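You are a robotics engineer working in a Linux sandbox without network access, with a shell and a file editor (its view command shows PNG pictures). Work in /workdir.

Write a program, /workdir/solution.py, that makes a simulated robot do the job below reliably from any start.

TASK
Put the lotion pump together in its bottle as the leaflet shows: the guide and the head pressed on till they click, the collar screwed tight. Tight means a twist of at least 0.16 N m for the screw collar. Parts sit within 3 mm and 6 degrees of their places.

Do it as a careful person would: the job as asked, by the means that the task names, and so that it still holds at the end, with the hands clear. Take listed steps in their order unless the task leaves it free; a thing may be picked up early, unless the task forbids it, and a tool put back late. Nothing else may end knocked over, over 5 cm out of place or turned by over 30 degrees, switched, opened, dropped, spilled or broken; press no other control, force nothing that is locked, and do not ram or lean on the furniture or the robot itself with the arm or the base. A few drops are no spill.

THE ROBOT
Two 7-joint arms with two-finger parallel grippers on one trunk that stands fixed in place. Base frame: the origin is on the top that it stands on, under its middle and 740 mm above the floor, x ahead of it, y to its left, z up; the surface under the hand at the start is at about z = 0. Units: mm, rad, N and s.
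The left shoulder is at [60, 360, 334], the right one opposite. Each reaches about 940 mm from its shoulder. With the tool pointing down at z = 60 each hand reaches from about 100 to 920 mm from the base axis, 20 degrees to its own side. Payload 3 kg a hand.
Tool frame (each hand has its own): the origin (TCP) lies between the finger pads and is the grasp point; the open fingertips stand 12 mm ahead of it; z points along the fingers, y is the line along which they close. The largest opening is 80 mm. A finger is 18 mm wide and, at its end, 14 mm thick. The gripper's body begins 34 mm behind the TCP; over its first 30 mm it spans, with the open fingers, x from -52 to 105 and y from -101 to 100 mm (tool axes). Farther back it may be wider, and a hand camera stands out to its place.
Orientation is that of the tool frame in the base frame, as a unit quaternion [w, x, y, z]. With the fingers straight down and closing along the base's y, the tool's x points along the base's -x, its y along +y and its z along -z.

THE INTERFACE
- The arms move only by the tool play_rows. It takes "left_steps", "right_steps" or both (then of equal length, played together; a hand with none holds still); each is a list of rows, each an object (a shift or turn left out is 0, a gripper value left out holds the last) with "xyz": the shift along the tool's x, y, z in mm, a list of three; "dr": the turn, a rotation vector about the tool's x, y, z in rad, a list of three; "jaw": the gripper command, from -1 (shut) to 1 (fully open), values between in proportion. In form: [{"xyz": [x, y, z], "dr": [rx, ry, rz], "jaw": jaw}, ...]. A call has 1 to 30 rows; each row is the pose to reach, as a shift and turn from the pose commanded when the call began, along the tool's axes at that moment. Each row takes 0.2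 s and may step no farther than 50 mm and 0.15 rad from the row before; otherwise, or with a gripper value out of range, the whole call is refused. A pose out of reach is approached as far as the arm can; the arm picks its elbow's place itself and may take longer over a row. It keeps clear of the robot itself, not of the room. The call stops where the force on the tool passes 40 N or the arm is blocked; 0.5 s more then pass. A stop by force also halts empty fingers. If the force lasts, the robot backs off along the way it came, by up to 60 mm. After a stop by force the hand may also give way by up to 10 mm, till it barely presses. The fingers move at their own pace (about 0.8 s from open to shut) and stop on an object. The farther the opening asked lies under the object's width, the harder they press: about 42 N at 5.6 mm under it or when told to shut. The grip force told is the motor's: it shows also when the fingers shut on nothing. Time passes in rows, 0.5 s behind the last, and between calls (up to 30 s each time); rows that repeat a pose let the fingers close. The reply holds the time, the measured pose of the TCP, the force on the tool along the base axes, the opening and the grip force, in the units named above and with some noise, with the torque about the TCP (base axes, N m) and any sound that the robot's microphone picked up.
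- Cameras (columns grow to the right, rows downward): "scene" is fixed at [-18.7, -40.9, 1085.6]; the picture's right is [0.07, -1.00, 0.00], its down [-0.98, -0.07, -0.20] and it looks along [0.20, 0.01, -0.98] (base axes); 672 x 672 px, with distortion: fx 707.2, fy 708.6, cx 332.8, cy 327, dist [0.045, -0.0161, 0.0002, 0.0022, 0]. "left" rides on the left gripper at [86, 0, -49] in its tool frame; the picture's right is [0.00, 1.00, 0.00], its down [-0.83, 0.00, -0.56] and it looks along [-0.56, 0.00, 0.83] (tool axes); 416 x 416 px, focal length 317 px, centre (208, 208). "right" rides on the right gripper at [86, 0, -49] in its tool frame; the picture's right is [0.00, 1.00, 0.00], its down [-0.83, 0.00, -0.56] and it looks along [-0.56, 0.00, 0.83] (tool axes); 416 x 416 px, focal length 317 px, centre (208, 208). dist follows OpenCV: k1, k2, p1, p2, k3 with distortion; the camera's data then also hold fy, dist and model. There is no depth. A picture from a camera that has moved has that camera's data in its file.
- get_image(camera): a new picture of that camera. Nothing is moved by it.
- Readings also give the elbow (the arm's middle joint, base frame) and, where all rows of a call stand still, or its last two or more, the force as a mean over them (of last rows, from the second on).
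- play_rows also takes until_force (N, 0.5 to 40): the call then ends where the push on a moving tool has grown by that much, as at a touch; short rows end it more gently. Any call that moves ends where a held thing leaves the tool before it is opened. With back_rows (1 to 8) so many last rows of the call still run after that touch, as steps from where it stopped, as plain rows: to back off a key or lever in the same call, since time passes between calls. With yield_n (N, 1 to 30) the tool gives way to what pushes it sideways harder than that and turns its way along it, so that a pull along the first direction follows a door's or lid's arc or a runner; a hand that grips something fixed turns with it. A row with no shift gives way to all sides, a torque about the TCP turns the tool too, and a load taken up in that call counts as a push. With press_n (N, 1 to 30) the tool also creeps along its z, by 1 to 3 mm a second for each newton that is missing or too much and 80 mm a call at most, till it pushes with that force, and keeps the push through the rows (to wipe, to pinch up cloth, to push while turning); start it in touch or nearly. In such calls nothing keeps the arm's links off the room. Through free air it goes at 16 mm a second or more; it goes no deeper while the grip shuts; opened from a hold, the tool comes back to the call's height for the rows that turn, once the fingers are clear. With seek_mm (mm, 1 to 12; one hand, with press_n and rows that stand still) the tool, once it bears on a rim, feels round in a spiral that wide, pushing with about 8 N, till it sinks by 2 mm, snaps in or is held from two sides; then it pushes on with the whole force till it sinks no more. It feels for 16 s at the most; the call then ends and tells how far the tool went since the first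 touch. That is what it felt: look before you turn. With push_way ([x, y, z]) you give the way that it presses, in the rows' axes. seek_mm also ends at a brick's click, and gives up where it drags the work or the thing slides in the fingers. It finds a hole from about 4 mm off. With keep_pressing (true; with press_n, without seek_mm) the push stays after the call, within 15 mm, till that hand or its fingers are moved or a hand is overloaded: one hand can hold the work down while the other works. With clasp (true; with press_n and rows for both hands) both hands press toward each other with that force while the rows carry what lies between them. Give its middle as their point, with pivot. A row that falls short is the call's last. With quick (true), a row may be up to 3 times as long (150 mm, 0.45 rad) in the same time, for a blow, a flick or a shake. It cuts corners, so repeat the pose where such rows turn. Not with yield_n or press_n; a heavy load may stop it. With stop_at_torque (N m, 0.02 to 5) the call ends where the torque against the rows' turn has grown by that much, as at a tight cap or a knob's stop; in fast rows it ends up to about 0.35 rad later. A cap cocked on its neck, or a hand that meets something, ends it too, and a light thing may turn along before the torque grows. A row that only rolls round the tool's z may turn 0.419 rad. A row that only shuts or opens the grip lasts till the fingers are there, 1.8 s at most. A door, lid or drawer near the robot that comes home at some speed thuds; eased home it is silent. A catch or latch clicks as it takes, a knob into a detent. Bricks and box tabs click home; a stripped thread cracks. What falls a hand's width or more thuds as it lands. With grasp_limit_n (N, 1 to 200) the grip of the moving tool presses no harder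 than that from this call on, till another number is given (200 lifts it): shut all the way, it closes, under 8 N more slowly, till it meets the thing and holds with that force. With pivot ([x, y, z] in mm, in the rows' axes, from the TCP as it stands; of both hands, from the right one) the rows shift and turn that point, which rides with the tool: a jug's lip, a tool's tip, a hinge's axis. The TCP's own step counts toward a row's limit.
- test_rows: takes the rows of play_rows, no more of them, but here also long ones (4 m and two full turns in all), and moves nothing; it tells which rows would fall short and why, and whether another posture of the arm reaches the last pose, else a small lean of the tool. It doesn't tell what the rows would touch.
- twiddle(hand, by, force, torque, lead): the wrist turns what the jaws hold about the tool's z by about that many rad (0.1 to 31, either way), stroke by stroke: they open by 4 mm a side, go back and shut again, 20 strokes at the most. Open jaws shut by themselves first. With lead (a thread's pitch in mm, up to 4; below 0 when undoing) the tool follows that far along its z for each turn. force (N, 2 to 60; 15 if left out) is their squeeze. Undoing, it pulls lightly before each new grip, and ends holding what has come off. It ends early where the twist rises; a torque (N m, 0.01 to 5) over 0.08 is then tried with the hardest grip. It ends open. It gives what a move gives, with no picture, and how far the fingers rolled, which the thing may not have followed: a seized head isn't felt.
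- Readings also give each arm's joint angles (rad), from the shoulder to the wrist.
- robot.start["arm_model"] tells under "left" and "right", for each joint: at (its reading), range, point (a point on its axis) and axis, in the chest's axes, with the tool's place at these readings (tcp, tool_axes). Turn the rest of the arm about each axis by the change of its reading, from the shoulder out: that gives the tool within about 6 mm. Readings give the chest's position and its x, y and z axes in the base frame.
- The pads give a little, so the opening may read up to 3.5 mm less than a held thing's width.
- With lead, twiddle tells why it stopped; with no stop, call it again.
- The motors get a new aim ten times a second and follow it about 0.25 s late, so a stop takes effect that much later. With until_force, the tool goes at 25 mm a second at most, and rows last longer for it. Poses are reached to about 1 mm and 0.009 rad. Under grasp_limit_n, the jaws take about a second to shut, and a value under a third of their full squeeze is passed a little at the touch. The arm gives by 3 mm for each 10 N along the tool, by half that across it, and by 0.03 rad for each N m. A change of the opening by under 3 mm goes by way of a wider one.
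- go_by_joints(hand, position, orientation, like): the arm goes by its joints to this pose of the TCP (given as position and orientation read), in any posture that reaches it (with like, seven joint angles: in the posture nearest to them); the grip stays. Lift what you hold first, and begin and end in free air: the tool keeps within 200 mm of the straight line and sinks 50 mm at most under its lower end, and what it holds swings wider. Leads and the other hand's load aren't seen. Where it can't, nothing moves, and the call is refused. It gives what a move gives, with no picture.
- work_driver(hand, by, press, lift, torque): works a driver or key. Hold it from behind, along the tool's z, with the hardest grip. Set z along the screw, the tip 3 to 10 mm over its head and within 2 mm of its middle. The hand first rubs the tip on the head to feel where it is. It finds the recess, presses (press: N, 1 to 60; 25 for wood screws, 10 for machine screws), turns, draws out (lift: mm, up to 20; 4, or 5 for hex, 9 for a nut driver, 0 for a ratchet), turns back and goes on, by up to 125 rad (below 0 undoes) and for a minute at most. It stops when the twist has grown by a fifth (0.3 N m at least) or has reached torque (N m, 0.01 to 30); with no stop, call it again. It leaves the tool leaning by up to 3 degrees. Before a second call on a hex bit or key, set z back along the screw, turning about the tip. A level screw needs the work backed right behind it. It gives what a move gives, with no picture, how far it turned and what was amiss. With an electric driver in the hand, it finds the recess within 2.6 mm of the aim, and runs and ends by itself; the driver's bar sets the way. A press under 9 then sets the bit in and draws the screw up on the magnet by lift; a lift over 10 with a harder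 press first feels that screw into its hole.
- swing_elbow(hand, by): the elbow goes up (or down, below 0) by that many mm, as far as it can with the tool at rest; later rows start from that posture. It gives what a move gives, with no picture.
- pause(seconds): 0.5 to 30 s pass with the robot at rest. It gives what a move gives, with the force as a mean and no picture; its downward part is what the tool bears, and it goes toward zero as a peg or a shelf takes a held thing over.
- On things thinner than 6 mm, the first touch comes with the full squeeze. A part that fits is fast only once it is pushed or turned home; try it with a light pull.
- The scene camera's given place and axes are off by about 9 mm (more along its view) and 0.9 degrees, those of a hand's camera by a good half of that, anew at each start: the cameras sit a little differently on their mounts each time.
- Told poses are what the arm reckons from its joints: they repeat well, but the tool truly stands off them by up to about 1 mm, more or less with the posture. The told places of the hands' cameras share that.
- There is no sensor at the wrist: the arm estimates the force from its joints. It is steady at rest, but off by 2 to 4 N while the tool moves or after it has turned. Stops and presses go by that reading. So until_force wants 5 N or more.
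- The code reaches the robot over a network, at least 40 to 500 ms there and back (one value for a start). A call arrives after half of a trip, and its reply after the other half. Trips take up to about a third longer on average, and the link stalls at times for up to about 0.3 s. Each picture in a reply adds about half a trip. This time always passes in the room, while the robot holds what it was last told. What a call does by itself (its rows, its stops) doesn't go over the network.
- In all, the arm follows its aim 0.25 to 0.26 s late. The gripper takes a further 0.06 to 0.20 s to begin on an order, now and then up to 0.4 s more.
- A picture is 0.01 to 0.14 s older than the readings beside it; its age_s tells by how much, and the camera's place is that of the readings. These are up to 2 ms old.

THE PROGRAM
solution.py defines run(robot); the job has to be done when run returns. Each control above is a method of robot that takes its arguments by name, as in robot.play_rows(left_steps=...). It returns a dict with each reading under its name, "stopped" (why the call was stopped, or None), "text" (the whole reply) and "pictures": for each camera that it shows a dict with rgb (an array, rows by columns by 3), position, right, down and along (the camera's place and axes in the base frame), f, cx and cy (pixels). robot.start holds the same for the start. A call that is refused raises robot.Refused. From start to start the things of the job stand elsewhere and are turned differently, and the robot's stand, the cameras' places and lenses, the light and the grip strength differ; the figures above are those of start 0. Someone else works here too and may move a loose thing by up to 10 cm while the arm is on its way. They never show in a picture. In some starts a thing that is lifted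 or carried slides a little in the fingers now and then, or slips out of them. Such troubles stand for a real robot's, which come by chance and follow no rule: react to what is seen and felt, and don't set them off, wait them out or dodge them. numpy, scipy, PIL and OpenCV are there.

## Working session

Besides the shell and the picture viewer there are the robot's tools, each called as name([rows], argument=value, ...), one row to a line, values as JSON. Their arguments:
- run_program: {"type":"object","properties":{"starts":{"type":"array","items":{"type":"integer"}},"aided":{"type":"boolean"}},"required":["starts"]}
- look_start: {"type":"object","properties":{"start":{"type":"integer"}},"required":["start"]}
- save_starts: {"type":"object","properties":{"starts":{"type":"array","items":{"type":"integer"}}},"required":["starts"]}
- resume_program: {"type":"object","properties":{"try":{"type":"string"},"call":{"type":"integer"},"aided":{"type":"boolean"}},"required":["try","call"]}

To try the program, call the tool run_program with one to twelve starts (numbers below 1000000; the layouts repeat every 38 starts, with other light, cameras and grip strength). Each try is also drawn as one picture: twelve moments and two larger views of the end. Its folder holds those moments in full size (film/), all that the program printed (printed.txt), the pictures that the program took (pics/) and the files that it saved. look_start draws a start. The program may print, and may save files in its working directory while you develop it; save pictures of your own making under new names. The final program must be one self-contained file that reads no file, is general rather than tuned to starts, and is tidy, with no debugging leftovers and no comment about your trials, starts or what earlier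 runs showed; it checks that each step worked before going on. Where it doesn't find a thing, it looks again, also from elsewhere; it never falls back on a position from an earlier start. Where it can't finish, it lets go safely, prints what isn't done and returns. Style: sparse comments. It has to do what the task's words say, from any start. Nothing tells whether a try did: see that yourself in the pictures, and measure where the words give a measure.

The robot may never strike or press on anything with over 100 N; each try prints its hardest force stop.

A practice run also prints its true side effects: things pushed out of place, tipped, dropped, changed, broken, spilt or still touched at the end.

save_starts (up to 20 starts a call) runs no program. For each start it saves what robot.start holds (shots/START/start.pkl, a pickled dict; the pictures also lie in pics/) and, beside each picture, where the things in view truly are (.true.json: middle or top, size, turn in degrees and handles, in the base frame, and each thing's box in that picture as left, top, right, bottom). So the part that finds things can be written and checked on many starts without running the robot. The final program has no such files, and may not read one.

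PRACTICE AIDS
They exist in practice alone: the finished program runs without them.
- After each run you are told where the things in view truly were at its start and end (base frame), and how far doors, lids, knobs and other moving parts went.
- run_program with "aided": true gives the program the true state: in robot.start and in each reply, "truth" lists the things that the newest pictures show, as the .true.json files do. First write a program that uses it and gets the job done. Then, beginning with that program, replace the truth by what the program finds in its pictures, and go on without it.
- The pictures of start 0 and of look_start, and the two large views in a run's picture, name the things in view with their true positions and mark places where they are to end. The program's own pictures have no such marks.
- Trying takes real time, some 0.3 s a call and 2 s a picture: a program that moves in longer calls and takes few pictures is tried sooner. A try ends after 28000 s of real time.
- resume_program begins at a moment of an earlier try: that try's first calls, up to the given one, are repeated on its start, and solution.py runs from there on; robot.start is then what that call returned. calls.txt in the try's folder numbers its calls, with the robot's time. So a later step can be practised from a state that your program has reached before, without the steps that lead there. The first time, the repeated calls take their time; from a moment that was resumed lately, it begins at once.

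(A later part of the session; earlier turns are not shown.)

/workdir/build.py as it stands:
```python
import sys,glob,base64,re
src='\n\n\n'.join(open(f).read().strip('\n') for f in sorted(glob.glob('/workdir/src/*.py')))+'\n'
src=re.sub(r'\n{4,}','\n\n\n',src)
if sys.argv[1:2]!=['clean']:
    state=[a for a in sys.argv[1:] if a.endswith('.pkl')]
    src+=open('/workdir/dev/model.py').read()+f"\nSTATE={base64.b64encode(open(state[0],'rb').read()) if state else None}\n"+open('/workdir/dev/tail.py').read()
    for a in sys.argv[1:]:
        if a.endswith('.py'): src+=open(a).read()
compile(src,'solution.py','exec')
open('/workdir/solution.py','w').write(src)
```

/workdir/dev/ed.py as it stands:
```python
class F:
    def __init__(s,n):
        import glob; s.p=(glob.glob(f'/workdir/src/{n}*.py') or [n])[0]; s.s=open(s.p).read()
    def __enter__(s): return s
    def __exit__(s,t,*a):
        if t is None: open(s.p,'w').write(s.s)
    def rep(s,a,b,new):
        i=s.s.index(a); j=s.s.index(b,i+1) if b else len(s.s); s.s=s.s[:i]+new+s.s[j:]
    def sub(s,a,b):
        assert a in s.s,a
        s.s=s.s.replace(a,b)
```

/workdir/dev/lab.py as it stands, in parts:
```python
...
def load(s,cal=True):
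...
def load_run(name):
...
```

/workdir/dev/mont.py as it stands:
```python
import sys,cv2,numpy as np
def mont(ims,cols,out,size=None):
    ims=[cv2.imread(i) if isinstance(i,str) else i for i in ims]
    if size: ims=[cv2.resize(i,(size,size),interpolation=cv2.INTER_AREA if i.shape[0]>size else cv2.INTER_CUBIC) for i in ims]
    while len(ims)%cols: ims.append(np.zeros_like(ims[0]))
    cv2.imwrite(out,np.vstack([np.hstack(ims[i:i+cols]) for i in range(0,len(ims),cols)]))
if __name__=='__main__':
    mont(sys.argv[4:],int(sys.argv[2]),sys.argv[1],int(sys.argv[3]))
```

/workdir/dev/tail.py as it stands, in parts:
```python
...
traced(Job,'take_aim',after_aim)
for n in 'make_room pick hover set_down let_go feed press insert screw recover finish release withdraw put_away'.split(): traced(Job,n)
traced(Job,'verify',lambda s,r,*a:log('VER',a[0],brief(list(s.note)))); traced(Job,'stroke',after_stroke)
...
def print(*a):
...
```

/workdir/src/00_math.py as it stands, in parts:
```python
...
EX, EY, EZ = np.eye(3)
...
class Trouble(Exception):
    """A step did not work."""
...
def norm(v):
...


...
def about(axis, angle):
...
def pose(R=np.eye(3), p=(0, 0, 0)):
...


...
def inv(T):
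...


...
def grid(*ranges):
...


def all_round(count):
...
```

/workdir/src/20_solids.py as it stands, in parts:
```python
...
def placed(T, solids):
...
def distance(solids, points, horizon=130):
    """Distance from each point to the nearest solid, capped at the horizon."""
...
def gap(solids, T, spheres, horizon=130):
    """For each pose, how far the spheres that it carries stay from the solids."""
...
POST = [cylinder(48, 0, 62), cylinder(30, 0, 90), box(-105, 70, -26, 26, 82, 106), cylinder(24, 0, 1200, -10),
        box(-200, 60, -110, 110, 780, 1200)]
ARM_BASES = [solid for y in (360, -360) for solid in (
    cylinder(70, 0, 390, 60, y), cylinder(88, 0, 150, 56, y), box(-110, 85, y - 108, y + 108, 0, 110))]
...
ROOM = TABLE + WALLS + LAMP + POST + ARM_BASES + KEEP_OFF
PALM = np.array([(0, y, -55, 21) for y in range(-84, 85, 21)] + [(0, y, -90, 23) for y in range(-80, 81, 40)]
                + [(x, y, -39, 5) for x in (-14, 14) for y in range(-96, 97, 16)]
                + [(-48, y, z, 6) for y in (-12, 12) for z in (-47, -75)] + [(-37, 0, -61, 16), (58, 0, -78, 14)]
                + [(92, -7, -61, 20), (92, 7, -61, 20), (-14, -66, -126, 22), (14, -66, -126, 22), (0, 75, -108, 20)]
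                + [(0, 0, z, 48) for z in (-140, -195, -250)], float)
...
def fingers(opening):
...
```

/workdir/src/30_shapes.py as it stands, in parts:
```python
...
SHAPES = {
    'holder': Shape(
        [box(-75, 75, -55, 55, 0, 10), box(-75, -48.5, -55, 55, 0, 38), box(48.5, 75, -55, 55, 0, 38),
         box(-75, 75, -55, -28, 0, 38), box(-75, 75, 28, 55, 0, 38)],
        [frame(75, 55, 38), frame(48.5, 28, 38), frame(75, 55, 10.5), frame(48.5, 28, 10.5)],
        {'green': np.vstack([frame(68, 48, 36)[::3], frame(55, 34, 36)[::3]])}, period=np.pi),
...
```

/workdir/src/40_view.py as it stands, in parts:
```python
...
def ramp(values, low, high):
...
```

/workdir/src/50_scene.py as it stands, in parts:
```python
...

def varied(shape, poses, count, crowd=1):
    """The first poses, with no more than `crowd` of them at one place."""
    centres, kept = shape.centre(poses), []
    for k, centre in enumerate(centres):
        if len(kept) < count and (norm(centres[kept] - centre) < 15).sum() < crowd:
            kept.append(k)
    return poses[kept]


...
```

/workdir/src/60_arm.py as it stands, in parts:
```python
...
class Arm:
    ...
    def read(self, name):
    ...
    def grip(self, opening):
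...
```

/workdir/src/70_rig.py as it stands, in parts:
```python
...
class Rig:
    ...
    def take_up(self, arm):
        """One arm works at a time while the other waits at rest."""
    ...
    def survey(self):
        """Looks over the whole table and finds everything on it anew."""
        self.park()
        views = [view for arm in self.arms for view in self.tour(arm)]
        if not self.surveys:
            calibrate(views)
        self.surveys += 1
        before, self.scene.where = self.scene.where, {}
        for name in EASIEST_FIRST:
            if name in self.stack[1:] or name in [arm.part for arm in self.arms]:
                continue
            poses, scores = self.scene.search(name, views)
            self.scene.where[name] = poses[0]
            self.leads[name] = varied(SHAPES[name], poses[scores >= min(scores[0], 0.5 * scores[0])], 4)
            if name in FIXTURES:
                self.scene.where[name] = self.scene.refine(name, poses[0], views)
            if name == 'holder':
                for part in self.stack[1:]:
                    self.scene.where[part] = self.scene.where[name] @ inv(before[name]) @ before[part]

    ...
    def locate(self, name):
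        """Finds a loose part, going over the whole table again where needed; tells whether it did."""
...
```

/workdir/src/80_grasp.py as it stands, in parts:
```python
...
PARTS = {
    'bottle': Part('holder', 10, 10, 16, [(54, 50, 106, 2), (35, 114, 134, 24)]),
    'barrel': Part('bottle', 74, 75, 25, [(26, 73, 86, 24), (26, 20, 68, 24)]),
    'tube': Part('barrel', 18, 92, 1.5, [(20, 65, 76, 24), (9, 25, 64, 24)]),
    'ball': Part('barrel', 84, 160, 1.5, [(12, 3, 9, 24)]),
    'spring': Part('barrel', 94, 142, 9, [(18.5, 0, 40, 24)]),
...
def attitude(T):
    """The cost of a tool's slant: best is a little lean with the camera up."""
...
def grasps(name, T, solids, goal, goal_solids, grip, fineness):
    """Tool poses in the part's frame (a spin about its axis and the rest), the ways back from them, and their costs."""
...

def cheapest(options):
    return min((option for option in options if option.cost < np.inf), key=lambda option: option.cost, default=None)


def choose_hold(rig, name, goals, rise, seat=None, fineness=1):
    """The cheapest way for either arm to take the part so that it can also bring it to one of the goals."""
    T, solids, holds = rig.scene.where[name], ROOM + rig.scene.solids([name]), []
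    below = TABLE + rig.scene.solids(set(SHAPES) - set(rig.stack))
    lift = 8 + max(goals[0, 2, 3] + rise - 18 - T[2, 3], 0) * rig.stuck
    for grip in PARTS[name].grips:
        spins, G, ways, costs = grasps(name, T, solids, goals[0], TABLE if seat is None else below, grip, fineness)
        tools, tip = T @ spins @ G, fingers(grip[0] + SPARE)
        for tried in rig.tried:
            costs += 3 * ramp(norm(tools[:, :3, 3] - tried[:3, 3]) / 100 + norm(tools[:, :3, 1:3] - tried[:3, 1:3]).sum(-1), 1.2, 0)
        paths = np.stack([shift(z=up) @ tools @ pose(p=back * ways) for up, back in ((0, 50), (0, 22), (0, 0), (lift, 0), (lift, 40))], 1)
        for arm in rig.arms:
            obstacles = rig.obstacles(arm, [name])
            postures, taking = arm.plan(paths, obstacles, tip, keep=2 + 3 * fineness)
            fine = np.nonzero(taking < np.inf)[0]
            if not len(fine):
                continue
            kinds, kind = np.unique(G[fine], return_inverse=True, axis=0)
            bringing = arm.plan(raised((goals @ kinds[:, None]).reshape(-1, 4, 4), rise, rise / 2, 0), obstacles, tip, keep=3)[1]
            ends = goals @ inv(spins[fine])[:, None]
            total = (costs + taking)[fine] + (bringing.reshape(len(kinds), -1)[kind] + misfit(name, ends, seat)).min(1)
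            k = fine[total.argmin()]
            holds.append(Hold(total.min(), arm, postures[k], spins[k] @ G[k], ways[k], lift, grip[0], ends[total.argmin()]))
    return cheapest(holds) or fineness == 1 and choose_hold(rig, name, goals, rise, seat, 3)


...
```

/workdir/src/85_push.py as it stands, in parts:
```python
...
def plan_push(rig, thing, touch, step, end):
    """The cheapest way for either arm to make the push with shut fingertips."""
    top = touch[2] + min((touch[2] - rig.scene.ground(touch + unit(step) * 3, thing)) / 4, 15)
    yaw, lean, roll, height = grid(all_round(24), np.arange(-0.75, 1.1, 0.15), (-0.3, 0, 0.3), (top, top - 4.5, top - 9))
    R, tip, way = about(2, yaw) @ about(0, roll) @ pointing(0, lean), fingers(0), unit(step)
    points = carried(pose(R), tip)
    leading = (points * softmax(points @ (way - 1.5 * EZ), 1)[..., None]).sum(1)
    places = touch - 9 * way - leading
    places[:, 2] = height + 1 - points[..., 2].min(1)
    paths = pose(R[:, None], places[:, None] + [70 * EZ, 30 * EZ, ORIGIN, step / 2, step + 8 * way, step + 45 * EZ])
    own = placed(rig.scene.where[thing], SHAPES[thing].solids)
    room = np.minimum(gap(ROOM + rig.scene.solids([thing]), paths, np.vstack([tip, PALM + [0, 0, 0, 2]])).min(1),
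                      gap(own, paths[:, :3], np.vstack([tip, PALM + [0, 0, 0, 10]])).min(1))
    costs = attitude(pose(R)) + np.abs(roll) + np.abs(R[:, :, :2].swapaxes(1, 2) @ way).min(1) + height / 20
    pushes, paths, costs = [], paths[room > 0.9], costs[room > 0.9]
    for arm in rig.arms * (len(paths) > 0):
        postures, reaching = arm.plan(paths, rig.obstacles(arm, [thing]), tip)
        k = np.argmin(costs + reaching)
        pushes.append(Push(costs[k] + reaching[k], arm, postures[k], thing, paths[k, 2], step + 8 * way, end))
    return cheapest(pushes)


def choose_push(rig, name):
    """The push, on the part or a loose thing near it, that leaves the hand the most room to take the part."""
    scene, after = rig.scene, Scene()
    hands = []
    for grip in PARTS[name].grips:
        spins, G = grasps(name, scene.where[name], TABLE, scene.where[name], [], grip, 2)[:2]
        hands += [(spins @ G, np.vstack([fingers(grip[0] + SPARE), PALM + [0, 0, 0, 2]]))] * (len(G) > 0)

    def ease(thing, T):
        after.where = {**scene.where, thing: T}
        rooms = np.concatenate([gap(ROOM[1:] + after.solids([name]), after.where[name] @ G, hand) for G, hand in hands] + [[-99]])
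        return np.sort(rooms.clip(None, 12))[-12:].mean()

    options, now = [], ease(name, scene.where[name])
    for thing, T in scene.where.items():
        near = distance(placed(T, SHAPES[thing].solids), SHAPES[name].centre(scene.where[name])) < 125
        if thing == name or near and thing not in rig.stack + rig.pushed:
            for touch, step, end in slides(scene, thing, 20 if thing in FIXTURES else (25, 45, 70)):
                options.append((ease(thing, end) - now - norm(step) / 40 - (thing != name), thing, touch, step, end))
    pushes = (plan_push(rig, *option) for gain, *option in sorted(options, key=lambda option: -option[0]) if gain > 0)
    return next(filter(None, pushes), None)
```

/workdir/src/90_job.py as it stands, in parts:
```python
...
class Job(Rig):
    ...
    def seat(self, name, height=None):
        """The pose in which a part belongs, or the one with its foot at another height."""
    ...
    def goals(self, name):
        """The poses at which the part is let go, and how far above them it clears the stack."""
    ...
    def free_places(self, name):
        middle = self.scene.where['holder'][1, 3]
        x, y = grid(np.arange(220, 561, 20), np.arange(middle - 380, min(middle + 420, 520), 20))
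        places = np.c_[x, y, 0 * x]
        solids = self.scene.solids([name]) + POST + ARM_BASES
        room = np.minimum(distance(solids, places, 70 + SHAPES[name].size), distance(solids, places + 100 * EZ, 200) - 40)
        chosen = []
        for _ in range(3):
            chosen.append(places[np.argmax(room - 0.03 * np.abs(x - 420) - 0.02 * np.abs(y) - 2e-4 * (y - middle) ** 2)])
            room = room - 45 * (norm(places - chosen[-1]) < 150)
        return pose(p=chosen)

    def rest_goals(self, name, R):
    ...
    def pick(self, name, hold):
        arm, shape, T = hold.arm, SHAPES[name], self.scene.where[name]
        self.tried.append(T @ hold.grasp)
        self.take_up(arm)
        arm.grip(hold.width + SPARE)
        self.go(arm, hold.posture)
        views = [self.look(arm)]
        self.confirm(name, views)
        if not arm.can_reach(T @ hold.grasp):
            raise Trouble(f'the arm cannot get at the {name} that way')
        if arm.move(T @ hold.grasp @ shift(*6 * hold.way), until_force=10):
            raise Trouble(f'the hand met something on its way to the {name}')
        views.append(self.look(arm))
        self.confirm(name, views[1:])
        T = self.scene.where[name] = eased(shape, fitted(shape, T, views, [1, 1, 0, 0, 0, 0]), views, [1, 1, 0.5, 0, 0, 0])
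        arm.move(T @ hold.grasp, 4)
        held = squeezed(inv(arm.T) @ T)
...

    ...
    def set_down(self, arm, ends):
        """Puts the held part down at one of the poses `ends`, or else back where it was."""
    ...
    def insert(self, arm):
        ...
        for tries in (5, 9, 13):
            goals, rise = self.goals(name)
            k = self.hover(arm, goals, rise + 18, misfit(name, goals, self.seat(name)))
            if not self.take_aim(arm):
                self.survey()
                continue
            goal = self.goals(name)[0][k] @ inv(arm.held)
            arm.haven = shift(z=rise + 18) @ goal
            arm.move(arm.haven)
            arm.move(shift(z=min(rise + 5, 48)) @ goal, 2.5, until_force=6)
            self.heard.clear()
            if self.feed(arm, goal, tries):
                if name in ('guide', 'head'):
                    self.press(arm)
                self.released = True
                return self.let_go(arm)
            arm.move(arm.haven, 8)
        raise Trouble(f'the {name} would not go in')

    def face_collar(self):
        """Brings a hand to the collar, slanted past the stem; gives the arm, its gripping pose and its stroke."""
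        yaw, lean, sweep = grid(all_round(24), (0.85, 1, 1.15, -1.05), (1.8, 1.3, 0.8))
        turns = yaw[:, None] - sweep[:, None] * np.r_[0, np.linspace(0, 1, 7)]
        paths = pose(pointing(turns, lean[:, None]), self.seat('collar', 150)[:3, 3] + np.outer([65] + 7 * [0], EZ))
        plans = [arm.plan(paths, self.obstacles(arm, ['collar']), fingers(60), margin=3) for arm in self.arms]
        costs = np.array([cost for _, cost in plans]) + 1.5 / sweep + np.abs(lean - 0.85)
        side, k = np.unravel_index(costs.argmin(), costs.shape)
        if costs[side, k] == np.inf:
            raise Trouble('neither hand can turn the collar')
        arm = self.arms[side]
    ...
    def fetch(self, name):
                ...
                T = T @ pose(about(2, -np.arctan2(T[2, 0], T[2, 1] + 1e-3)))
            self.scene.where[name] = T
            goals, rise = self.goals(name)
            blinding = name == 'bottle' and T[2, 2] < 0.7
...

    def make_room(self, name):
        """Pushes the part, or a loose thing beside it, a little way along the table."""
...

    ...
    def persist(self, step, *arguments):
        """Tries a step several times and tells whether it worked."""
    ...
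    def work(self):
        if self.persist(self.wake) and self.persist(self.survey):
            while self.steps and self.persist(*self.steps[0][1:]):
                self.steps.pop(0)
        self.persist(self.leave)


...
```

```bash
cd /workdir && python3 - <<'E'
import sys; sys.path.insert(0,'dev')
from ed import F
with F('80') as f:
    f.sub("""        for tried in rig.tried:
            costs += 3 * ramp(norm(tools[:, :3, 3] - tried[:3, 3]) / 100 + norm(tools[:, :3, 1:3] - tried[:3, 1:3]).sum(-1), 1.2, 0)
""","""        costs += staleness(tools, rig.tried)
""")
    f.sub("def cheapest(",'''def staleness(tools, tried):
    """The cost of tool poses that are like ones which have failed."""
    return sum(3 * ramp(norm(tools[:, :3, 3] - T[:3, 3]) / 100 + norm(tools[:, :3, 1:3] - T[:3, 1:3]).sum(-1), 1.2, 0) for T in tried)


def cheapest(''')
with F('85') as f:
    f.rep("    room = np.minimum(gap(ROOM","    for arm in rig.arms",'''    room = gap(ROOM + rig.scene.solids([thing]), paths, np.vstack([tip, PALM + [0, 0, 0, 2]])).min(1)
    fine = np.minimum(room, gap(own, paths[:, :3], np.vstack([tip, PALM + [0, 0, 0, 10]])).min(1)) > 0.9
    costs = (attitude(pose(R)) + np.abs(roll) + np.abs(R[:, :, :2].swapaxes(1, 2) @ way).min(1) + height / 20
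             + 1.5 * ramp(room, 4, 1) + staleness(paths[:, 2], rig.tried))
    pushes, paths, costs = [], paths[fine], costs[fine]
''')
    f.sub("    return next(filter(None, pushes), None)","    return cheapest(push._replace(cost=push.cost + 0.4 * k) for k, push in zip(range(4), filter(None, pushes)))")
with F('50') as f:
    f.sub("def varied(",'''def standard(name, T):
    """Of the poses that look alike, the one whose x is level; the spring has no top end, so its foot is the lower one."""
    if name == 'spring' and T[2, 2] < -0.5:
        T = T @ pose(about(0, np.pi), SHAPES[name].height * EZ)
    return T if SHAPES[name].period else T @ pose(about(2, -np.arctan2(T[2, 0], T[2, 1] + 1e-3)))


def varied(''')
with F('70') as f:
    f.sub("self.scene.where[name] = poses[0]","self.scene.where[name] = standard(name, poses[0])")
    f.sub("""                self.scene.where[name] = T
                return True""","""                self.scene.where[name] = standard(name, T)
                return True""")
with F('90') as f:
    f.rep("            T = self.scene.where[name]\n            if name == 'spring'","    def make_room",'''            goals, rise = self.goals(name)
            blinding = name == 'bottle' and self.scene.where[name][2, 2] < 0.7
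            if not blinding and (hold := choose_hold(self, name, goals, rise + 18, self.seat(name))):
                self.pick(name, hold)
                return hold.arm
            self.move_aside(name)
        raise Trouble(f'no hold on the {name} lets it be put in')

    def clear_holder(self):
        """Moves aside the parts that the hand can get at only as long as the holder is empty."""
        bottle = placed(self.seat('bottle'), SHAPES['bottle'].solids)
        for name in list(PARTS)[1:]:
            solids, T = ROOM + self.scene.solids([name, 'bottle']), self.scene.where.get(name)
            if T is not None and distance(bottle, T[:3, 3]) < 125:
                now, later = (sum(len(grasps(name, T, solids + more, T, [], grip, 1)[0]) for grip in PARTS[name].grips)
                              for more in ([], bottle))
                if later < min(now, 3) and self.locate(name):
                    self.move_aside(name)

    def move_aside(self, name):
        holds = (choose_hold(self, name, self.rest_goals(name, about(1, tilt)), 45) for tilt in (0, -np.pi / 2, np.pi / 2))
        if hold := next(filter(None, holds), None):
            self.pick(name, hold)
            self.set_down(hold.arm, hold.ends)
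        else:
            self.make_room(name)

''')
    f.sub("""        self.take_up(arm)
        arm.grip(0)
""","""        self.tried.append(push.start)
        self.take_up(arm)
        arm.grip(0)
""")
    f.sub("solids = self.scene.solids([name]) + POST + ARM_BASES\n","solids = self.scene.solids([name]) + placed(self.seat('bottle'), SHAPES['bottle'].solids) + POST + ARM_BASES\n")
    f.sub("""self.persist(self.survey):
""","""self.persist(self.survey):
            self.persist(self.clear_holder)
""")
with F('/workdir/dev/tail.py') as f:
    f.sub("'make_room pick","'clear_holder make_room pick")
E
cat > dev/hem.py <<'E'
exec(open('/workdir/dev/lab.py').read())
class R_: Refused=ZeroDivisionError
r=R_(); r.start=pickle.load(open('/workdir/shots/0/start.pkl','rb')); seen=set()
for p in sorted(glob.glob('/workdir/runs/*/state_*_bottle.pkl'))[::-1]:
    s=int(p.split('start')[1].split('/')[0])%38
    if s in seen or int(p.split('state_')[1].split('_')[0])>48: continue
    seen.add(s); job=Job(r); job.scene.where={n:standard(n,T) for n,T in pickle.load(open(p,'rb'))['where'].items()}
    job.locate=lambda n:print(s,n,job.scene.where[n][:3,2],end='; ')
    job.clear_holder()
print(len(seen))
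E
time python3 dev/hem.py; cat dev/flip.py
```

```text
22 ball [0. 0. 1.]; 6 spring [ 0.04 -0.01  1.  ]; 7 guide [0.06 0.11 0.99]; 38
exec(open('/workdir/dev/plan.py').read().split('for a in sys')[0])
# every part in every resting pose at a free place: which holds exist?
for s in sys.argv[1:]:
    r=R_(); r.start=pickle.load(open(f'/workdir/shots/{s}/start.pkl','rb')); job=Job(r); W=job.scene.where=pickle.load(open(f'/workdir/data/ref{s}.pkl','rb')); rng=np.random.default_rng(int(s))
    for name in PARTS:
        out=[]
        for rest in SHAPES[name].rests[1:]:
            T=job.scene.rested(name,job.free_places(name)[0]@pose(about(2,rng.uniform(0,6.3))@rest)); seq=[]
            for _ in range(4):
                if not SHAPES[name].period: T=T@pose(about(2,-np.arctan2(T[2,0],T[2,1]+1e-3)))
                W[name]=T; h,tag=anyhold(job,name,name!='bottle' or T[2,2]>.7)
                seq.append(f"{np.degrees(np.arccos(T[2,2].clip(-1,1))):.0f}:"+(f"{h.cost:.1f}" if h else 'NONE'))
                if not h or not tag: break
                T=job.scene.rested(name,h.ends[np.argmin(misfit(name,h.ends,None))])
            out.append('>'.join(seq))
        print(s,name,*out,end=' | ',flush=True)
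        W[name]=job.seat(name); job.stack.append(name)
    print()
real	1m22.695s
user	1m21.069s
sys	0m1.724s
```

```bash
cd /workdir && cat > /tmp/w.py <<'E'
exec(open('/workdir/dev/lab.py').read())
class R_: Refused=ZeroDivisionError
r=R_(); r.start=pickle.load(open('/workdir/shots/0/start.pkl','rb'))
for d,name in (('042_start60','ball'),('038_start6','spring'),('037_start7','guide'),('043_start67','spring'),('040_start14','tube')):
    p=sorted(glob.glob(f'/workdir/runs/{d}/state_*_bottle.pkl'))[0]
    job=Job(r); job.scene.where={n:standard(n,T) for n,T in pickle.load(open(p,'rb'))['where'].items()}
    bottle = placed(job.seat('bottle'), SHAPES['bottle'].solids);solids, T = ROOM + job.scene.solids([name, 'bottle']), job.scene.where.get(name)
    print(d,name,T[:3,3],(inv(job.seat('bottle'))@T)[:3,3],[sum(len(grasps(name, T, solids + more, T, [], grip, 1)[0]) for grip in PARTS[name].grips) for more in ([], bottle)])
V=load_run('043_67')
for k in (52,55):
  job=Job(r); x=V.raw[k]; W=job.scene.where=x['where']; job.stack=x['stack']; name='spring'
  _p=plan_push
  def plan_push(*a):
    p=_p(*a)
    if p: print(p.thing,p.arm.side,round(p.cost,1),p.step,p.start[:3,3],'z',p.start[:3,2],'y',p.start[:3,1],gap(job.scene.solids([name]),p.start,fingers(0)))
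    return p
  choose_push(job,name); plan_push=_p; print()
E
python3 /tmp/w.py
```

```text
042_start60 ball [130.24  65.96   0.  ] [118.35 -21.96 -11.  ] [16, 2]
038_start6 spring [ 114.85 -245.07    0.82] [-135.14  106.39  -10.4 ] [16, 2]
037_start7 guide [90.2  63.17  1.26] [ 26.91 126.84  -9.74] [20, 1]
043_start67 spring [ 208.03 -100.07    9.14] [-31.37  70.86  -1.29] [0, 0]
040_start14 tube [246.5  285.02   4.66] [-182.41  255.2    -6.33] [0, 0]
spring left 4.0 [-78.   0.   0.] [ 233.26 -108.09   19.48] z [-0.01  0.51 -0.86] y [-0.83  0.48  0.3 ] 1.2210683822631836
spring left 2.9 [-78.   0.   0.] [ 231.4  -102.77   15.72] z [ 0.08  0.29 -0.96] y [-0.97  0.26  0.  ] 0.9428625106811523
spring right 6.2 [-53.   0.   0.] [ 232.61 -108.31   28.68] z [ 0.07  0.61 -0.79] y [ 0.83 -0.48 -0.3 ] 0.9485273361206055
spring left 2.9 [ 26.5 -45.9   0. ] [152.76 -88.28  20.74] z [-0.11  0.42 -0.9 ] y [-0.97 -0.26  0.  ] 1.1394805908203125

spring left 4.4 [-78.   0.   0.] [ 232.92 -107.71   20.61] z [-0.01  0.51 -0.86] y [-0.83  0.48  0.3 ] 0.9454498291015625
spring right 4.1 [-53.   0.   0.] [ 232.92 -107.71   20.61] z [-0.01  0.51 -0.86] y [-0.83  0.48  0.3 ] 0.9454498291015625
spring left 3.3 [-78.   0.   0.] [ 232.56 -109.38   20.61] z [-0.01  0.51 -0.86] y [-0.83  0.48  0.3 ] 2.6514244079589844
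spring right 3.5 [-45.9  26.5   0. ] [ 224.51 -122.78   28.36] z [ 0.29  0.15 -0.94] y [-0.96  0.   -0.3 ] 3.1699886322021484
```

```bash
cd /workdir && python3 - <<'E'
import sys; sys.path.insert(0,'dev')
from ed import F
with F('90') as f:
    f.rep("            self.move_aside(name)\n        raise","    def make_room",'''            holds = (choose_hold(self, name, self.rest_goals(name, about(1, tilt)), 45) for tilt in (0, -np.pi / 2, np.pi / 2))
            if hold := next(filter(None, holds), None):
                self.pick(name, hold)
                self.set_down(hold.arm, hold.ends)
            else:
                self.make_room(name)
        raise Trouble(f'no hold on the {name} lets it be put in')

''')
    f.sub("            self.persist(self.clear_holder)\n","")
with F('85') as f:
    f.sub("    yaw, lean, roll, height = grid(all_round(24), np.arange(-0.75, 1.1, 0.15), (-0.3, 0, 0.3), (top, top - 4.5, top - 9))",
          "    yaw, lean, roll, aside, height = grid(all_round(24), np.arange(-0.75, 1.1, 0.15), (-0.3, 0, 0.3), (-4, 0, 4),\n                                          (top, top - 4.5, top - 9))")
    f.sub("places = touch - 9 * way - leading","places = touch - 9 * way + np.outer(aside, np.cross(EZ, way)) - leading")
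    f.sub("+ 1.5 * ramp(room, 4, 1) +","+ np.abs(aside) / 8 + 2 * ramp(room, 5, 1) +")
E
sed -i '4,8d' /tmp/w.py; python3 /tmp/w.py; (timeout 500 python3 dev/flip.py 0 > /tmp/p1.txt 2>&1 & timeout 500 python3 dev/flip.py 5 >/tmp/p2.txt 2>&1; wait); cat /tmp/p1.txt /tmp/p2.txt
```

```text
spring left 5.2 [-67.55 -39.     0.  ] [ 233.73 -104.68   28.48] z [-0.14  0.49 -0.86] y [-0.92  0.25  0.3 ] 1.095438003540039
spring left 3.6 [-78.   0.   0.] [ 232.03 -103.64   15.72] z [ 0.08  0.29 -0.96] y [-0.97  0.26  0.  ] 1.6237373352050781
spring left 3.0 [-78.   0.   0.] [ 231.72 -105.21   20.22] z [ 0.08  0.29 -0.96] y [-0.97  0.26  0.  ] 3.2165470123291016
spring left 2.2 [-78.   0.   0.] [ 231.4  -106.77   20.22] z [ 0.08  0.29 -0.96] y [-0.97  0.26  0.  ] 4.809354782104492

spring left 5.2 [-67.55 -39.     0.  ] [ 233.3  -104.59   29.61] z [-0.14  0.49 -0.86] y [-0.92  0.25  0.3 ] 1.1170539855957031
spring left 3.8 [-78.   0.   0.] [ 231.73 -103.16   16.86] z [ 0.08  0.29 -0.96] y [-0.97  0.26  0.  ] 1.2349472045898438
spring left 3.0 [-78.   0.   0.] [ 231.37 -104.83   16.86] z [ 0.08  0.29 -0.96] y [-0.97  0.26  0.  ] 2.940927505493164
spring left 3.6 [-53.   0.   0.] [ 231.22 -105.07   21.87] z [ 0.11  0.42 -0.9 ] y [-0.97  0.26  0.  ] 2.1129417419433594

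0 bottle 90:1.5>0:0.6 90:NONE | 0 barrel 86:1.7 180:1.4>90:1.9 | 0 tube 85:2.3 180:1.4>90:3.2 | 0 ball | 0 spring 90:1.5 | 0 plunger 95:1.7 180:1.6>90:2.4 | 0 guide 66:1.5 90:2.3 180:2.4>90:2.3 | 0 collar 90:1.4 180:2.0>90:1.4 | 0 head 81:1.7 81:1.6 180:6.9>90:1.5 | 
5 bottle 90:1.7>0:1.1 90:1.6>0:1.0 | 5 barrel 86:1.6 180:1.5>90:2.5 | 5 tube 85:3.1 180:1.5>90:3.2 | 5 ball | 5 spring 90:1.6 | 5 plunger 95:2.3 180:1.6>90:1.7 | 5 guide 66:1.6 90:2.2 180:2.4>90:2.0 | 5 collar 90:1.4 180:2.1>90:1.5 | 5 head 81:1.6 81:1.8 180:7.3>90:1.7 | 
```

```bash
cd /workdir && python3 - <<'E'
import sys; sys.path.insert(0,'dev')
from ed import F
with F('80') as f:
    f.sub("    own = SHAPES[name].solids\n","""    if sides == 2:  # Flat faces may also be gripped near their edge.
        G[:, 0, 3] += 28 * np.sign(lean) * (np.abs(lean) > 0.9)
    own = SHAPES[name].solids
""")
E
sed 's/for name in PARTS:/for name in ["bottle"]*3:/; s/^        W\[name\]=job.seat.*//' dev/flip.py > /tmp/flipb.py; (timeout 500 python3 /tmp/flipb.py 0 1 > /tmp/p1.txt 2>&1 & timeout 500 python3 /tmp/flipb.py 2 3 >/tmp/p2.txt 2>&1; wait); cat /tmp/p1.txt /tmp/p2.txt; python3 build.py
```

```text
0 bottle 90:1.5>0:0.6 90:2.4>0:0.6 | 0 bottle 90:1.6>0:0.6 90:1.3>0:0.6 | 0 bottle 90:1.4>0:0.6 90:1.2>0:0.6 | 
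1 bottle 90:1.5>0:0.6 90:1.3>0:0.6 | 1 bottle 90:3.0>0:0.6 90:1.3>0:0.6 | 1 bottle 90:NONE 90:1.4>0:0.6 | 
2 bottle 90:NONE 90:2.1>0:0.6 | 2 bottle 90:1.5>0:0.6 90:1.5>0:0.6 | 2 bottle 90:1.6>0:0.6 90:1.2>0:0.6 | 
3 bottle 90:NONE 90:0.9>90:0.9>90:0.9>90:0.9 | 3 bottle 90:1.8>0:0.7 90:1.1>0:0.7 | 3 bottle 90:NONE 90:1.2>0:0.7 | 
```

run_program(starts=[67,105,81,89,90,77,82,85,92,102], aided=true)

```text
start 67: the program ran to its end; ended at 811 s after 480 calls; force stops 0; side effects: none; picture: runs/044_start67/film.png
truly, at the start (base frame, mm): bottle holder middle [195.0, -24.0, 19.0], turned 165.0 degrees; oblong lotion bottle middle [449.0, 297.0, 67.0], turned 152.0 degrees; pump barrel middle [317.0, 234.0, 52.0], turned -83.0 degrees; dip tube middle [348.0, 321.0, 38.0], turned 133.0 degrees; steel valve ball middle [400.0, 57.0, 6.0], turned 53.0 degrees; pump spring middle [188.0, -104.0, 10.0], turned 79.0 degrees; pump plunger middle [233.0, -344.0, 31.0], turned -37.0 degrees; stem guide middle [327.0, -36.0, 9.0], turned -146.0 degrees; screw collar middle [173.0, 241.0, 20.0], turned -3.0 degrees; pump head middle [274.0, -232.0, 21.0], turned 8.0 degrees; lotion pump leaflet middle [557.0, -280.0, 133.0], turned -81.0 degrees; small pump parts board middle [302.0, -215.0, 11.0], turned -94.0 degrees; large pump parts board middle [281.0, 186.0, 20.0], turned -92.0 degrees
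truly, at the end (base frame, mm): bottle holder middle [196.0, -24.0, 19.0], turned 165.0 degrees; oblong lotion bottle middle [195.0, -24.0, 77.0], turned 164.0 degrees; pump barrel middle [195.0, -24.0, 117.0], turned -130.0 degrees; dip tube middle [194.0, -24.0, 56.0], turned 93.0 degrees; pump plunger middle [195.0, -24.0, 165.0], turned -112.0 degrees; stem guide middle [195.0, -24.0, 161.0], turned -171.0 degrees; screw collar middle [195.0, -24.0, 139.0], turned 21.0 degrees; pump head middle [215.0, -29.0, 196.0], turned -15.0 degrees
The pump is assembled.
 480  811.4 END head 1376s real 104 pics 378 MB

start 105: the program ran to its end; ended at 897 s after 555 calls; force stops 0; side effects: none; picture: runs/044_start105/film.png
truly, at the start (base frame, mm): bottle holder middle [195.0, -24.0, 19.0], turned 165.0 degrees; oblong lotion bottle middle [449.0, 297.0, 67.0], turned 152.0 degrees; pump barrel middle [317.0, 234.0, 52.0], turned -83.0 degrees; dip tube middle [348.0, 321.0, 38.0], turned 133.0 degrees; steel valve ball middle [400.0, 57.0, 6.0], turned 53.0 degrees; pump spring middle [188.0, -104.0, 10.0], turned 79.0 degrees; pump plunger middle [233.0, -344.0, 31.0], turned -37.0 degrees; stem guide middle [327.0, -36.0, 9.0], turned -146.0 degrees; screw collar middle [173.0, 241.0, 20.0], turned -3.0 degrees; pump head middle [274.0, -232.0, 21.0], turned 8.0 degrees; lotion pump leaflet middle [557.0, -280.0, 133.0], turned -81.0 degrees; small pump parts board middle [302.0, -215.0, 11.0], turned -94.0 degrees; large pump parts board middle [281.0, 186.0, 20.0], turned -92.0 degrees
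truly, at the end (base frame, mm): bottle holder middle [195.0, -23.0, 19.0], turned 165.0 degrees; oblong lotion bottle middle [196.0, -23.0, 77.0], turned 164.0 degrees; pump barrel middle [196.0, -23.0, 117.0], turned -131.0 degrees; dip tube middle [197.0, -23.0, 56.0], turned 94.0 degrees; pump plunger middle [196.0, -23.0, 165.0], turned -117.0 degrees; stem guide middle [196.0, -23.0, 161.0], turned -165.0 degrees; screw collar middle [196.0, -23.0, 139.0], turned 17.0 degrees; pump head middle [217.0, -29.0, 196.0], turned -15.0 degrees
The pump is assembled.
 555  897.1 END head 1482s real 127 pics 379 MB

start 81: the program ran to its end; ended at 909 s after 510 calls; force stops 0; side effects: none; picture: runs/044_start81/film.png
truly, at the start (base frame, mm): bottle holder middle [199.0, 193.0, 19.0], turned -165.0 degrees; oblong lotion bottle middle [466.0, 397.0, 72.0], turned 13.0 degrees; dip tube middle [485.0, 315.0, 38.0], turned -22.0 degrees; pump spring middle [316.0, 212.0, 20.0], turned -81.0 degrees; pump plunger middle [331.0, -70.0, 40.0], turned 143.0 degrees; stem guide middle [169.0, -172.0, 9.0], turned 47.0 degrees; screw collar middle [48.0, 175.0, 11.0], turned 10.0 degrees; pump head middle [226.0, 40.0, 21.0], turned -37.0 degrees; lotion pump leaflet middle [545.0, -54.0, 133.0], turned -86.0 degrees; large pump parts board middle [322.0, 412.0, 20.0], turned -85.0 degrees; small pump parts board middle [307.0, -14.0, 11.0], turned -89.0 degrees
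truly, at the end (base frame, mm): bottle holder middle [199.0, 193.0, 19.0], turned -167.0 degrees; oblong lotion bottle middle [199.0, 194.0, 77.0], turned 12.0 degrees; pump barrel middle [199.0, 194.0, 117.0], turned 4.0 degrees; stem guide middle [199.0, 194.0, 161.0], turned 11.0 degrees; screw collar middle [199.0, 194.0, 139.0], turned -59.0 degrees; pump head middle [218.0, 199.0, 195.0], turned 15.0 degrees
The pump is assembled.
 510  909.0 END head 1449s real 112 pics 318 MB

start 89: the program ran to its end; ended at 960 s after 631 calls; force stops 0; side effects: none; picture: runs/044_start89/film.png
truly, at the start (base frame, mm): bottle holder middle [330.0, -31.0, 19.0], turned 143.0 degrees; oblong lotion bottle middle [131.0, 208.0, 27.0], turned 78.0 degrees; pump barrel middle [344.0, 325.0, 43.0], turned -178.0 degrees; dip tube middle [132.0, 23.0, 38.0], turned 63.0 degrees; steel valve ball middle [198.0, -228.0, 15.0], turned -167.0 degrees; pump spring middle [155.0, -239.0, 20.0], turned -72.0 degrees; pump plunger middle [105.0, 74.0, 31.0], turned 24.0 degrees; stem guide middle [362.0, -340.0, 9.0], turned -48.0 degrees; screw collar middle [383.0, 150.0, 20.0], turned -153.0 degrees; pump head middle [138.0, -135.0, 12.0], turned 97.0 degrees; lotion pump leaflet middle [551.0, -304.0, 133.0], turned -90.0 degrees; large pump parts board middle [321.0, 181.0, 20.0], turned -88.0 degrees
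truly, at the end (base frame, mm): bottle holder middle [330.0, -30.0, 19.0], turned 140.0 degrees; oblong lotion bottle middle [330.0, -30.0, 77.0], turned 139.0 degrees; pump barrel middle [330.0, -30.0, 117.0], turned -174.0 degrees; dip tube middle [330.0, -30.0, 56.0], turned 89.0 degrees; pump plunger middle [330.0, -30.0, 165.0], turned -51.0 degrees; stem guide middle [330.0, -30.0, 161.0], turned -103.0 degrees; screw collar middle [330.0, -30.0, 139.0], turned 159.0 degrees; pump head middle [313.0, -17.0, 196.0], turned 143.0 degrees
 341  525.0   TROUBLE insert the spring would not go in
The pump is assembled.
 631  959.7 END head 1613s real 122 pics 292 MB

start 90: the program ran to its end; ended at 805 s after 531 calls; force stops 0; side effects: none; picture: runs/044_start90/film.png
truly, at the start (base frame, mm): bottle holder middle [221.0, -28.0, 19.0], turned -40.0 degrees; oblong lotion bottle middle [377.0, 373.0, 67.0], turned -35.0 degrees; pump barrel middle [108.0, 216.0, 43.0], turned -28.0 degrees; dip tube middle [245.0, 323.0, 7.0], turned -6.0 degrees; steel valve ball middle [349.0, -21.0, 6.0], turned 118.0 degrees; pump spring middle [254.0, -264.0, 29.0], turned -144.0 degrees; pump plunger middle [149.0, -176.0, 8.0], turned 94.0 degrees; stem guide middle [344.0, -359.0, 9.0], turned 30.0 degrees; screw collar middle [216.0, 216.0, 20.0], turned 100.0 degrees; pump head middle [299.0, -160.0, 21.0], turned -14.0 degrees; lotion pump leaflet middle [531.0, -289.0, 133.0], turned -95.0 degrees; large pump parts board middle [315.0, 178.0, 20.0], turned -92.0 degrees
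truly, at the end (base frame, mm): bottle holder middle [221.0, -28.0, 19.0], turned -40.0 degrees; oblong lotion bottle middle [221.0, -28.0, 77.0], turned -41.0 degrees; pump barrel middle [222.0, -28.0, 117.0], turned 42.0 degrees; dip tube middle [222.0, -29.0, 56.0], turned -136.0 degrees; pump plunger middle [223.0, -28.0, 165.0], turned 64.0 degrees; stem guide middle [222.0, -28.0, 161.0], turned 96.0 degrees; screw collar middle [221.0, -28.0, 139.0], turned 95.0 degrees; pump head middle [238.0, -42.0, 196.0], turned -40.0 degrees
 298  458.9     TROUBLE pick the guide is no longer where it was seen
The pump is assembled.
 530  805.2 END head 1410s real 123 pics 307 MB

start 77: the program ran to its end; ended at 704 s after 501 calls; force stops 0; side effects: none; picture: runs/044_start77/film.png
truly, at the start (base frame, mm): bottle holder middle [260.0, -20.0, 19.0], turned -90.0 degrees; oblong lotion bottle middle [517.0, 231.0, 27.0], turned -73.0 degrees; pump barrel middle [136.0, -40.0, 43.0], turned 75.0 degrees; dip tube middle [230.0, 199.0, 47.0], turned -74.0 degrees; steel valve ball middle [161.0, -221.0, 6.0], turned -165.0 degrees; pump spring middle [468.0, 2.0, 20.0], turned 20.0 degrees; pump plunger middle [129.0, -117.0, 31.0], turned -46.0 degrees; stem guide middle [209.0, -234.0, 18.0], turned -141.0 degrees; screw collar middle [170.0, 198.0, 17.0], turned -158.0 degrees; pump head middle [309.0, -139.0, 21.0], turned 170.0 degrees; lotion pump leaflet middle [551.0, -301.0, 133.0], turned -102.0 degrees; small pump parts board middle [295.0, -220.0, 11.0], turned -90.0 degrees
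truly, at the end (base frame, mm): bottle holder middle [260.0, -20.0, 19.0], turned -90.0 degrees; oblong lotion bottle middle [260.0, -19.0, 77.0], turned 89.0 degrees; pump barrel middle [260.0, -19.0, 117.0], turned 87.0 degrees; stem guide middle [260.0, -19.0, 161.0], turned -147.0 degrees; screw collar middle [260.0, -19.0, 139.0], turned -168.0 degrees; pump head middle [259.0, -39.0, 196.0], turned -90.0 degrees
The pump is assembled.
 500  704.1 END head 1235s real 103 pics 253 MB

start 82: the program ran to its end; ended at 974 s after 586 calls; force stops 0; side effects: none; picture: runs/044_start82/film.png
truly, at the start (base frame, mm): bottle holder middle [223.0, -112.0, 19.0], turned -91.0 degrees; oblong lotion bottle middle [407.0, -120.0, 27.0], turned 175.0 degrees; pump barrel middle [406.0, 248.0, 43.0], turned 29.0 degrees; dip tube middle [196.0, 139.0, 47.0], turned -137.0 degrees; steel valve ball middle [392.0, -330.0, 15.0], turned 135.0 degrees; pump spring middle [116.0, -244.0, 20.0], turned -54.0 degrees; pump plunger middle [490.0, -116.0, 31.0], turned 115.0 degrees; stem guide middle [337.0, -151.0, 12.0], turned 157.0 degrees; screw collar middle [127.0, 156.0, 11.0], turned -94.0 degrees; pump head middle [230.0, -426.0, 12.0], turned 75.0 degrees; lotion pump leaflet middle [551.0, -372.0, 133.0], turned -84.0 degrees; small pump parts board middle [295.0, -320.0, 11.0], turned -90.0 degrees; large pump parts board middle [305.0, 90.0, 20.0], turned -90.0 degrees
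truly, at the end (base frame, mm): bottle holder middle [223.0, -112.0, 19.0], turned -91.0 degrees; oblong lotion bottle middle [223.0, -112.0, 77.0], turned 89.0 degrees; pump barrel middle [223.0, -112.0, 117.0], turned 21.0 degrees; pump plunger middle [223.0, -113.0, 165.0], turned 106.0 degrees; stem guide middle [223.0, -112.0, 161.0], turned 113.0 degrees; screw collar middle [223.0, -112.0, 139.0], turned -99.0 degrees; pump head middle [223.0, -133.0, 196.0], turned -91.0 degrees
 212  325.9     TROUBLE pick the spring is no longer where it was seen
 255  403.9     TROUBLE make_room there is no way to take the spring
 273  464.6     TROUBLE pick the spring is no longer where it was seen
 323  560.4     TROUBLE pick the arm cannot get at the spring that way
 333  578.9     TROUBLE make_room there is no way to take the spring
The pump is assembled.
 586  974.3 END head 1606s real 143 pics 373 MB

start 85: the program ran to its end; ended at 1107 s after 674 calls; force stops 0; side effects: none; picture: runs/044_start85/film.png
truly, at the start (base frame, mm): bottle holder middle [255.0, -21.0, 19.0], turned -86.0 degrees; oblong lotion bottle middle [432.0, 35.0, 27.0], turned -168.0 degrees; pump barrel middle [223.0, 184.0, 52.0], turned -166.0 degrees; dip tube middle [404.0, 309.0, 47.0], turned 48.0 degrees; steel valve ball middle [181.0, -210.0, 6.0], turned -158.0 degrees; pump spring middle [272.0, -227.0, 29.0], turned 46.0 degrees; pump plunger middle [391.0, -301.0, 40.0], turned 14.0 degrees; stem guide middle [319.0, -290.0, 18.0], turned 131.0 degrees; screw collar middle [79.0, 198.0, 11.0], turned 27.0 degrees; pump head middle [376.0, -34.0, 12.0], turned 121.0 degrees; lotion pump leaflet middle [544.0, -262.0, 133.0], turned -91.0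 degrees; small pump parts board middle [295.0, -220.0, 11.0], turned -90.0 degrees; large pump parts board middle [315.0, 207.0, 20.0], turned -79.0 degrees
truly, at the end (base frame, mm): bottle holder middle [255.0, -21.0, 19.0], turned -86.0 degrees; oblong lotion bottle middle [256.0, -21.0, 77.0], turned -86.0 degrees; pump barrel middle [256.0, -20.0, 117.0], turned -150.0 degrees; dip tube middle [256.0, -20.0, 56.0], turned 30.0 degrees; pump plunger middle [256.0, -20.0, 165.0], turned 63.0 degrees; stem guide middle [256.0, -20.0, 161.0], turned 150.0 degrees; screw collar middle [256.0, -21.0, 139.0], turned 29.0 degrees; pump head middle [255.0, 1.0, 197.0], turned 94.0 degrees
  48   96.9     TROUBLE pick the bottle is no longer where it was seen
 142  267.0     TROUBLE pick the bottle slipped out of the fingers
 199  368.9       TROUBLE hover the bottle slipped out of the fingers
The pump is assembled.
 671 1107.0 END head 1567s real 161 pics 286 MB

start 92: the program ran to its end; ended at 680 s after 470 calls; force stops 0; side effects: none; picture: runs/044_start92/film.png
truly, at the start (base frame, mm): bottle holder middle [263.0, 0.0, 19.0], turned -89.0 degrees; oblong lotion bottle middle [498.0, 49.0, 67.0], turned 116.0 degrees; pump barrel middle [368.0, 223.0, 52.0], turned -56.0 degrees; dip tube middle [410.0, -26.0, 38.0], turned 13.0 degrees; steel valve ball middle [371.0, -211.0, 15.0], turned 92.0 degrees; pump spring middle [353.0, -90.0, 9.0], turned -178.0 degrees; pump plunger middle [162.0, 16.0, 31.0], turned -81.0 degrees; stem guide middle [157.0, -175.0, 9.0], turned -23.0 degrees; screw collar middle [316.0, 340.0, 11.0], turned 14.0 degrees; pump head middle [375.0, -303.0, 12.0], turned 157.0 degrees; lotion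 pump leaflet middle [554.0, -298.0, 133.0], turned -94.0 degrees; large pump parts board middle [305.0, 190.0, 20.0], turned -90.0 degrees; small pump parts board middle [286.0, -203.0, 11.0], turned -88.0 degrees
truly, at the end (base frame, mm): bottle holder middle [263.0, 0.0, 19.0], turned -94.0 degrees; oblong lotion bottle middle [263.0, 0.0, 77.0], turned 86.0 degrees; pump barrel middle [263.0, 1.0, 117.0], turned -111.0 degrees; stem guide middle [263.0, 1.0, 161.0], turned -59.0 degrees; screw collar middle [263.0, 0.0, 139.0], turned -48.0 degrees; pump head middle [262.0, -20.0, 196.0], turned -94.0 degrees
 391  571.5     TROUBLE pick the head is no longer where it was seen
The pump is assembled.
 470  679.8 END head 1128s real 112 pics 272 MB

start 102: the program ran to its end; ended at 842 s after 505 calls; force stops 0; side effects: none; picture: runs/044_start102/film.png
truly, at the start (base frame, mm): bottle holder middle [154.0, 33.0, 19.0], turned -84.0 degrees; oblong lotion bottle middle [181.0, 189.0, 76.0], turned 169.0 degrees; pump barrel middle [590.0, 205.0, 43.0], turned -17.0 degrees; dip tube middle [571.0, 96.0, 38.0], turned -34.0 degrees; steel valve ball middle [431.0, 36.0, 6.0], turned 121.0 degrees; pump spring middle [396.0, -49.0, 20.0], turned 72.0 degrees; pump plunger middle [480.0, 205.0, 31.0], turned 142.0 degrees; stem guide middle [143.0, -117.0, 13.0], turned 89.0 degrees; screw collar middle [306.0, 150.0, 18.0], turned -94.0 degrees; pump head middle [275.0, 15.0, 12.0], turned 53.0 degrees; lotion pump leaflet middle [550.0, -252.0, 133.0], turned -88.0 degrees; small pump parts board middle [275.0, -185.0, 11.0], turned -84.0 degrees; large pump parts board middle [285.0, 254.0, 20.0], turned -95.0 degrees
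truly, at the end (base frame, mm): bottle holder middle [154.0, 33.0, 19.0], turned -84.0 degrees; oblong lotion bottle middle [154.0, 33.0, 77.0], turned -85.0 degrees; pump barrel middle [154.0, 34.0, 117.0], turned -7.0 degrees; stem guide middle [154.0, 34.0, 161.0], turned 72.0 degrees; screw collar middle [154.0, 33.0, 139.0], turned -142.0 degrees; pump head middle [151.0, 54.0, 196.0], turned 95.0 degrees
The pump is assembled.
 504  842.3 END head 1596s real 95 pics 259 MB
```

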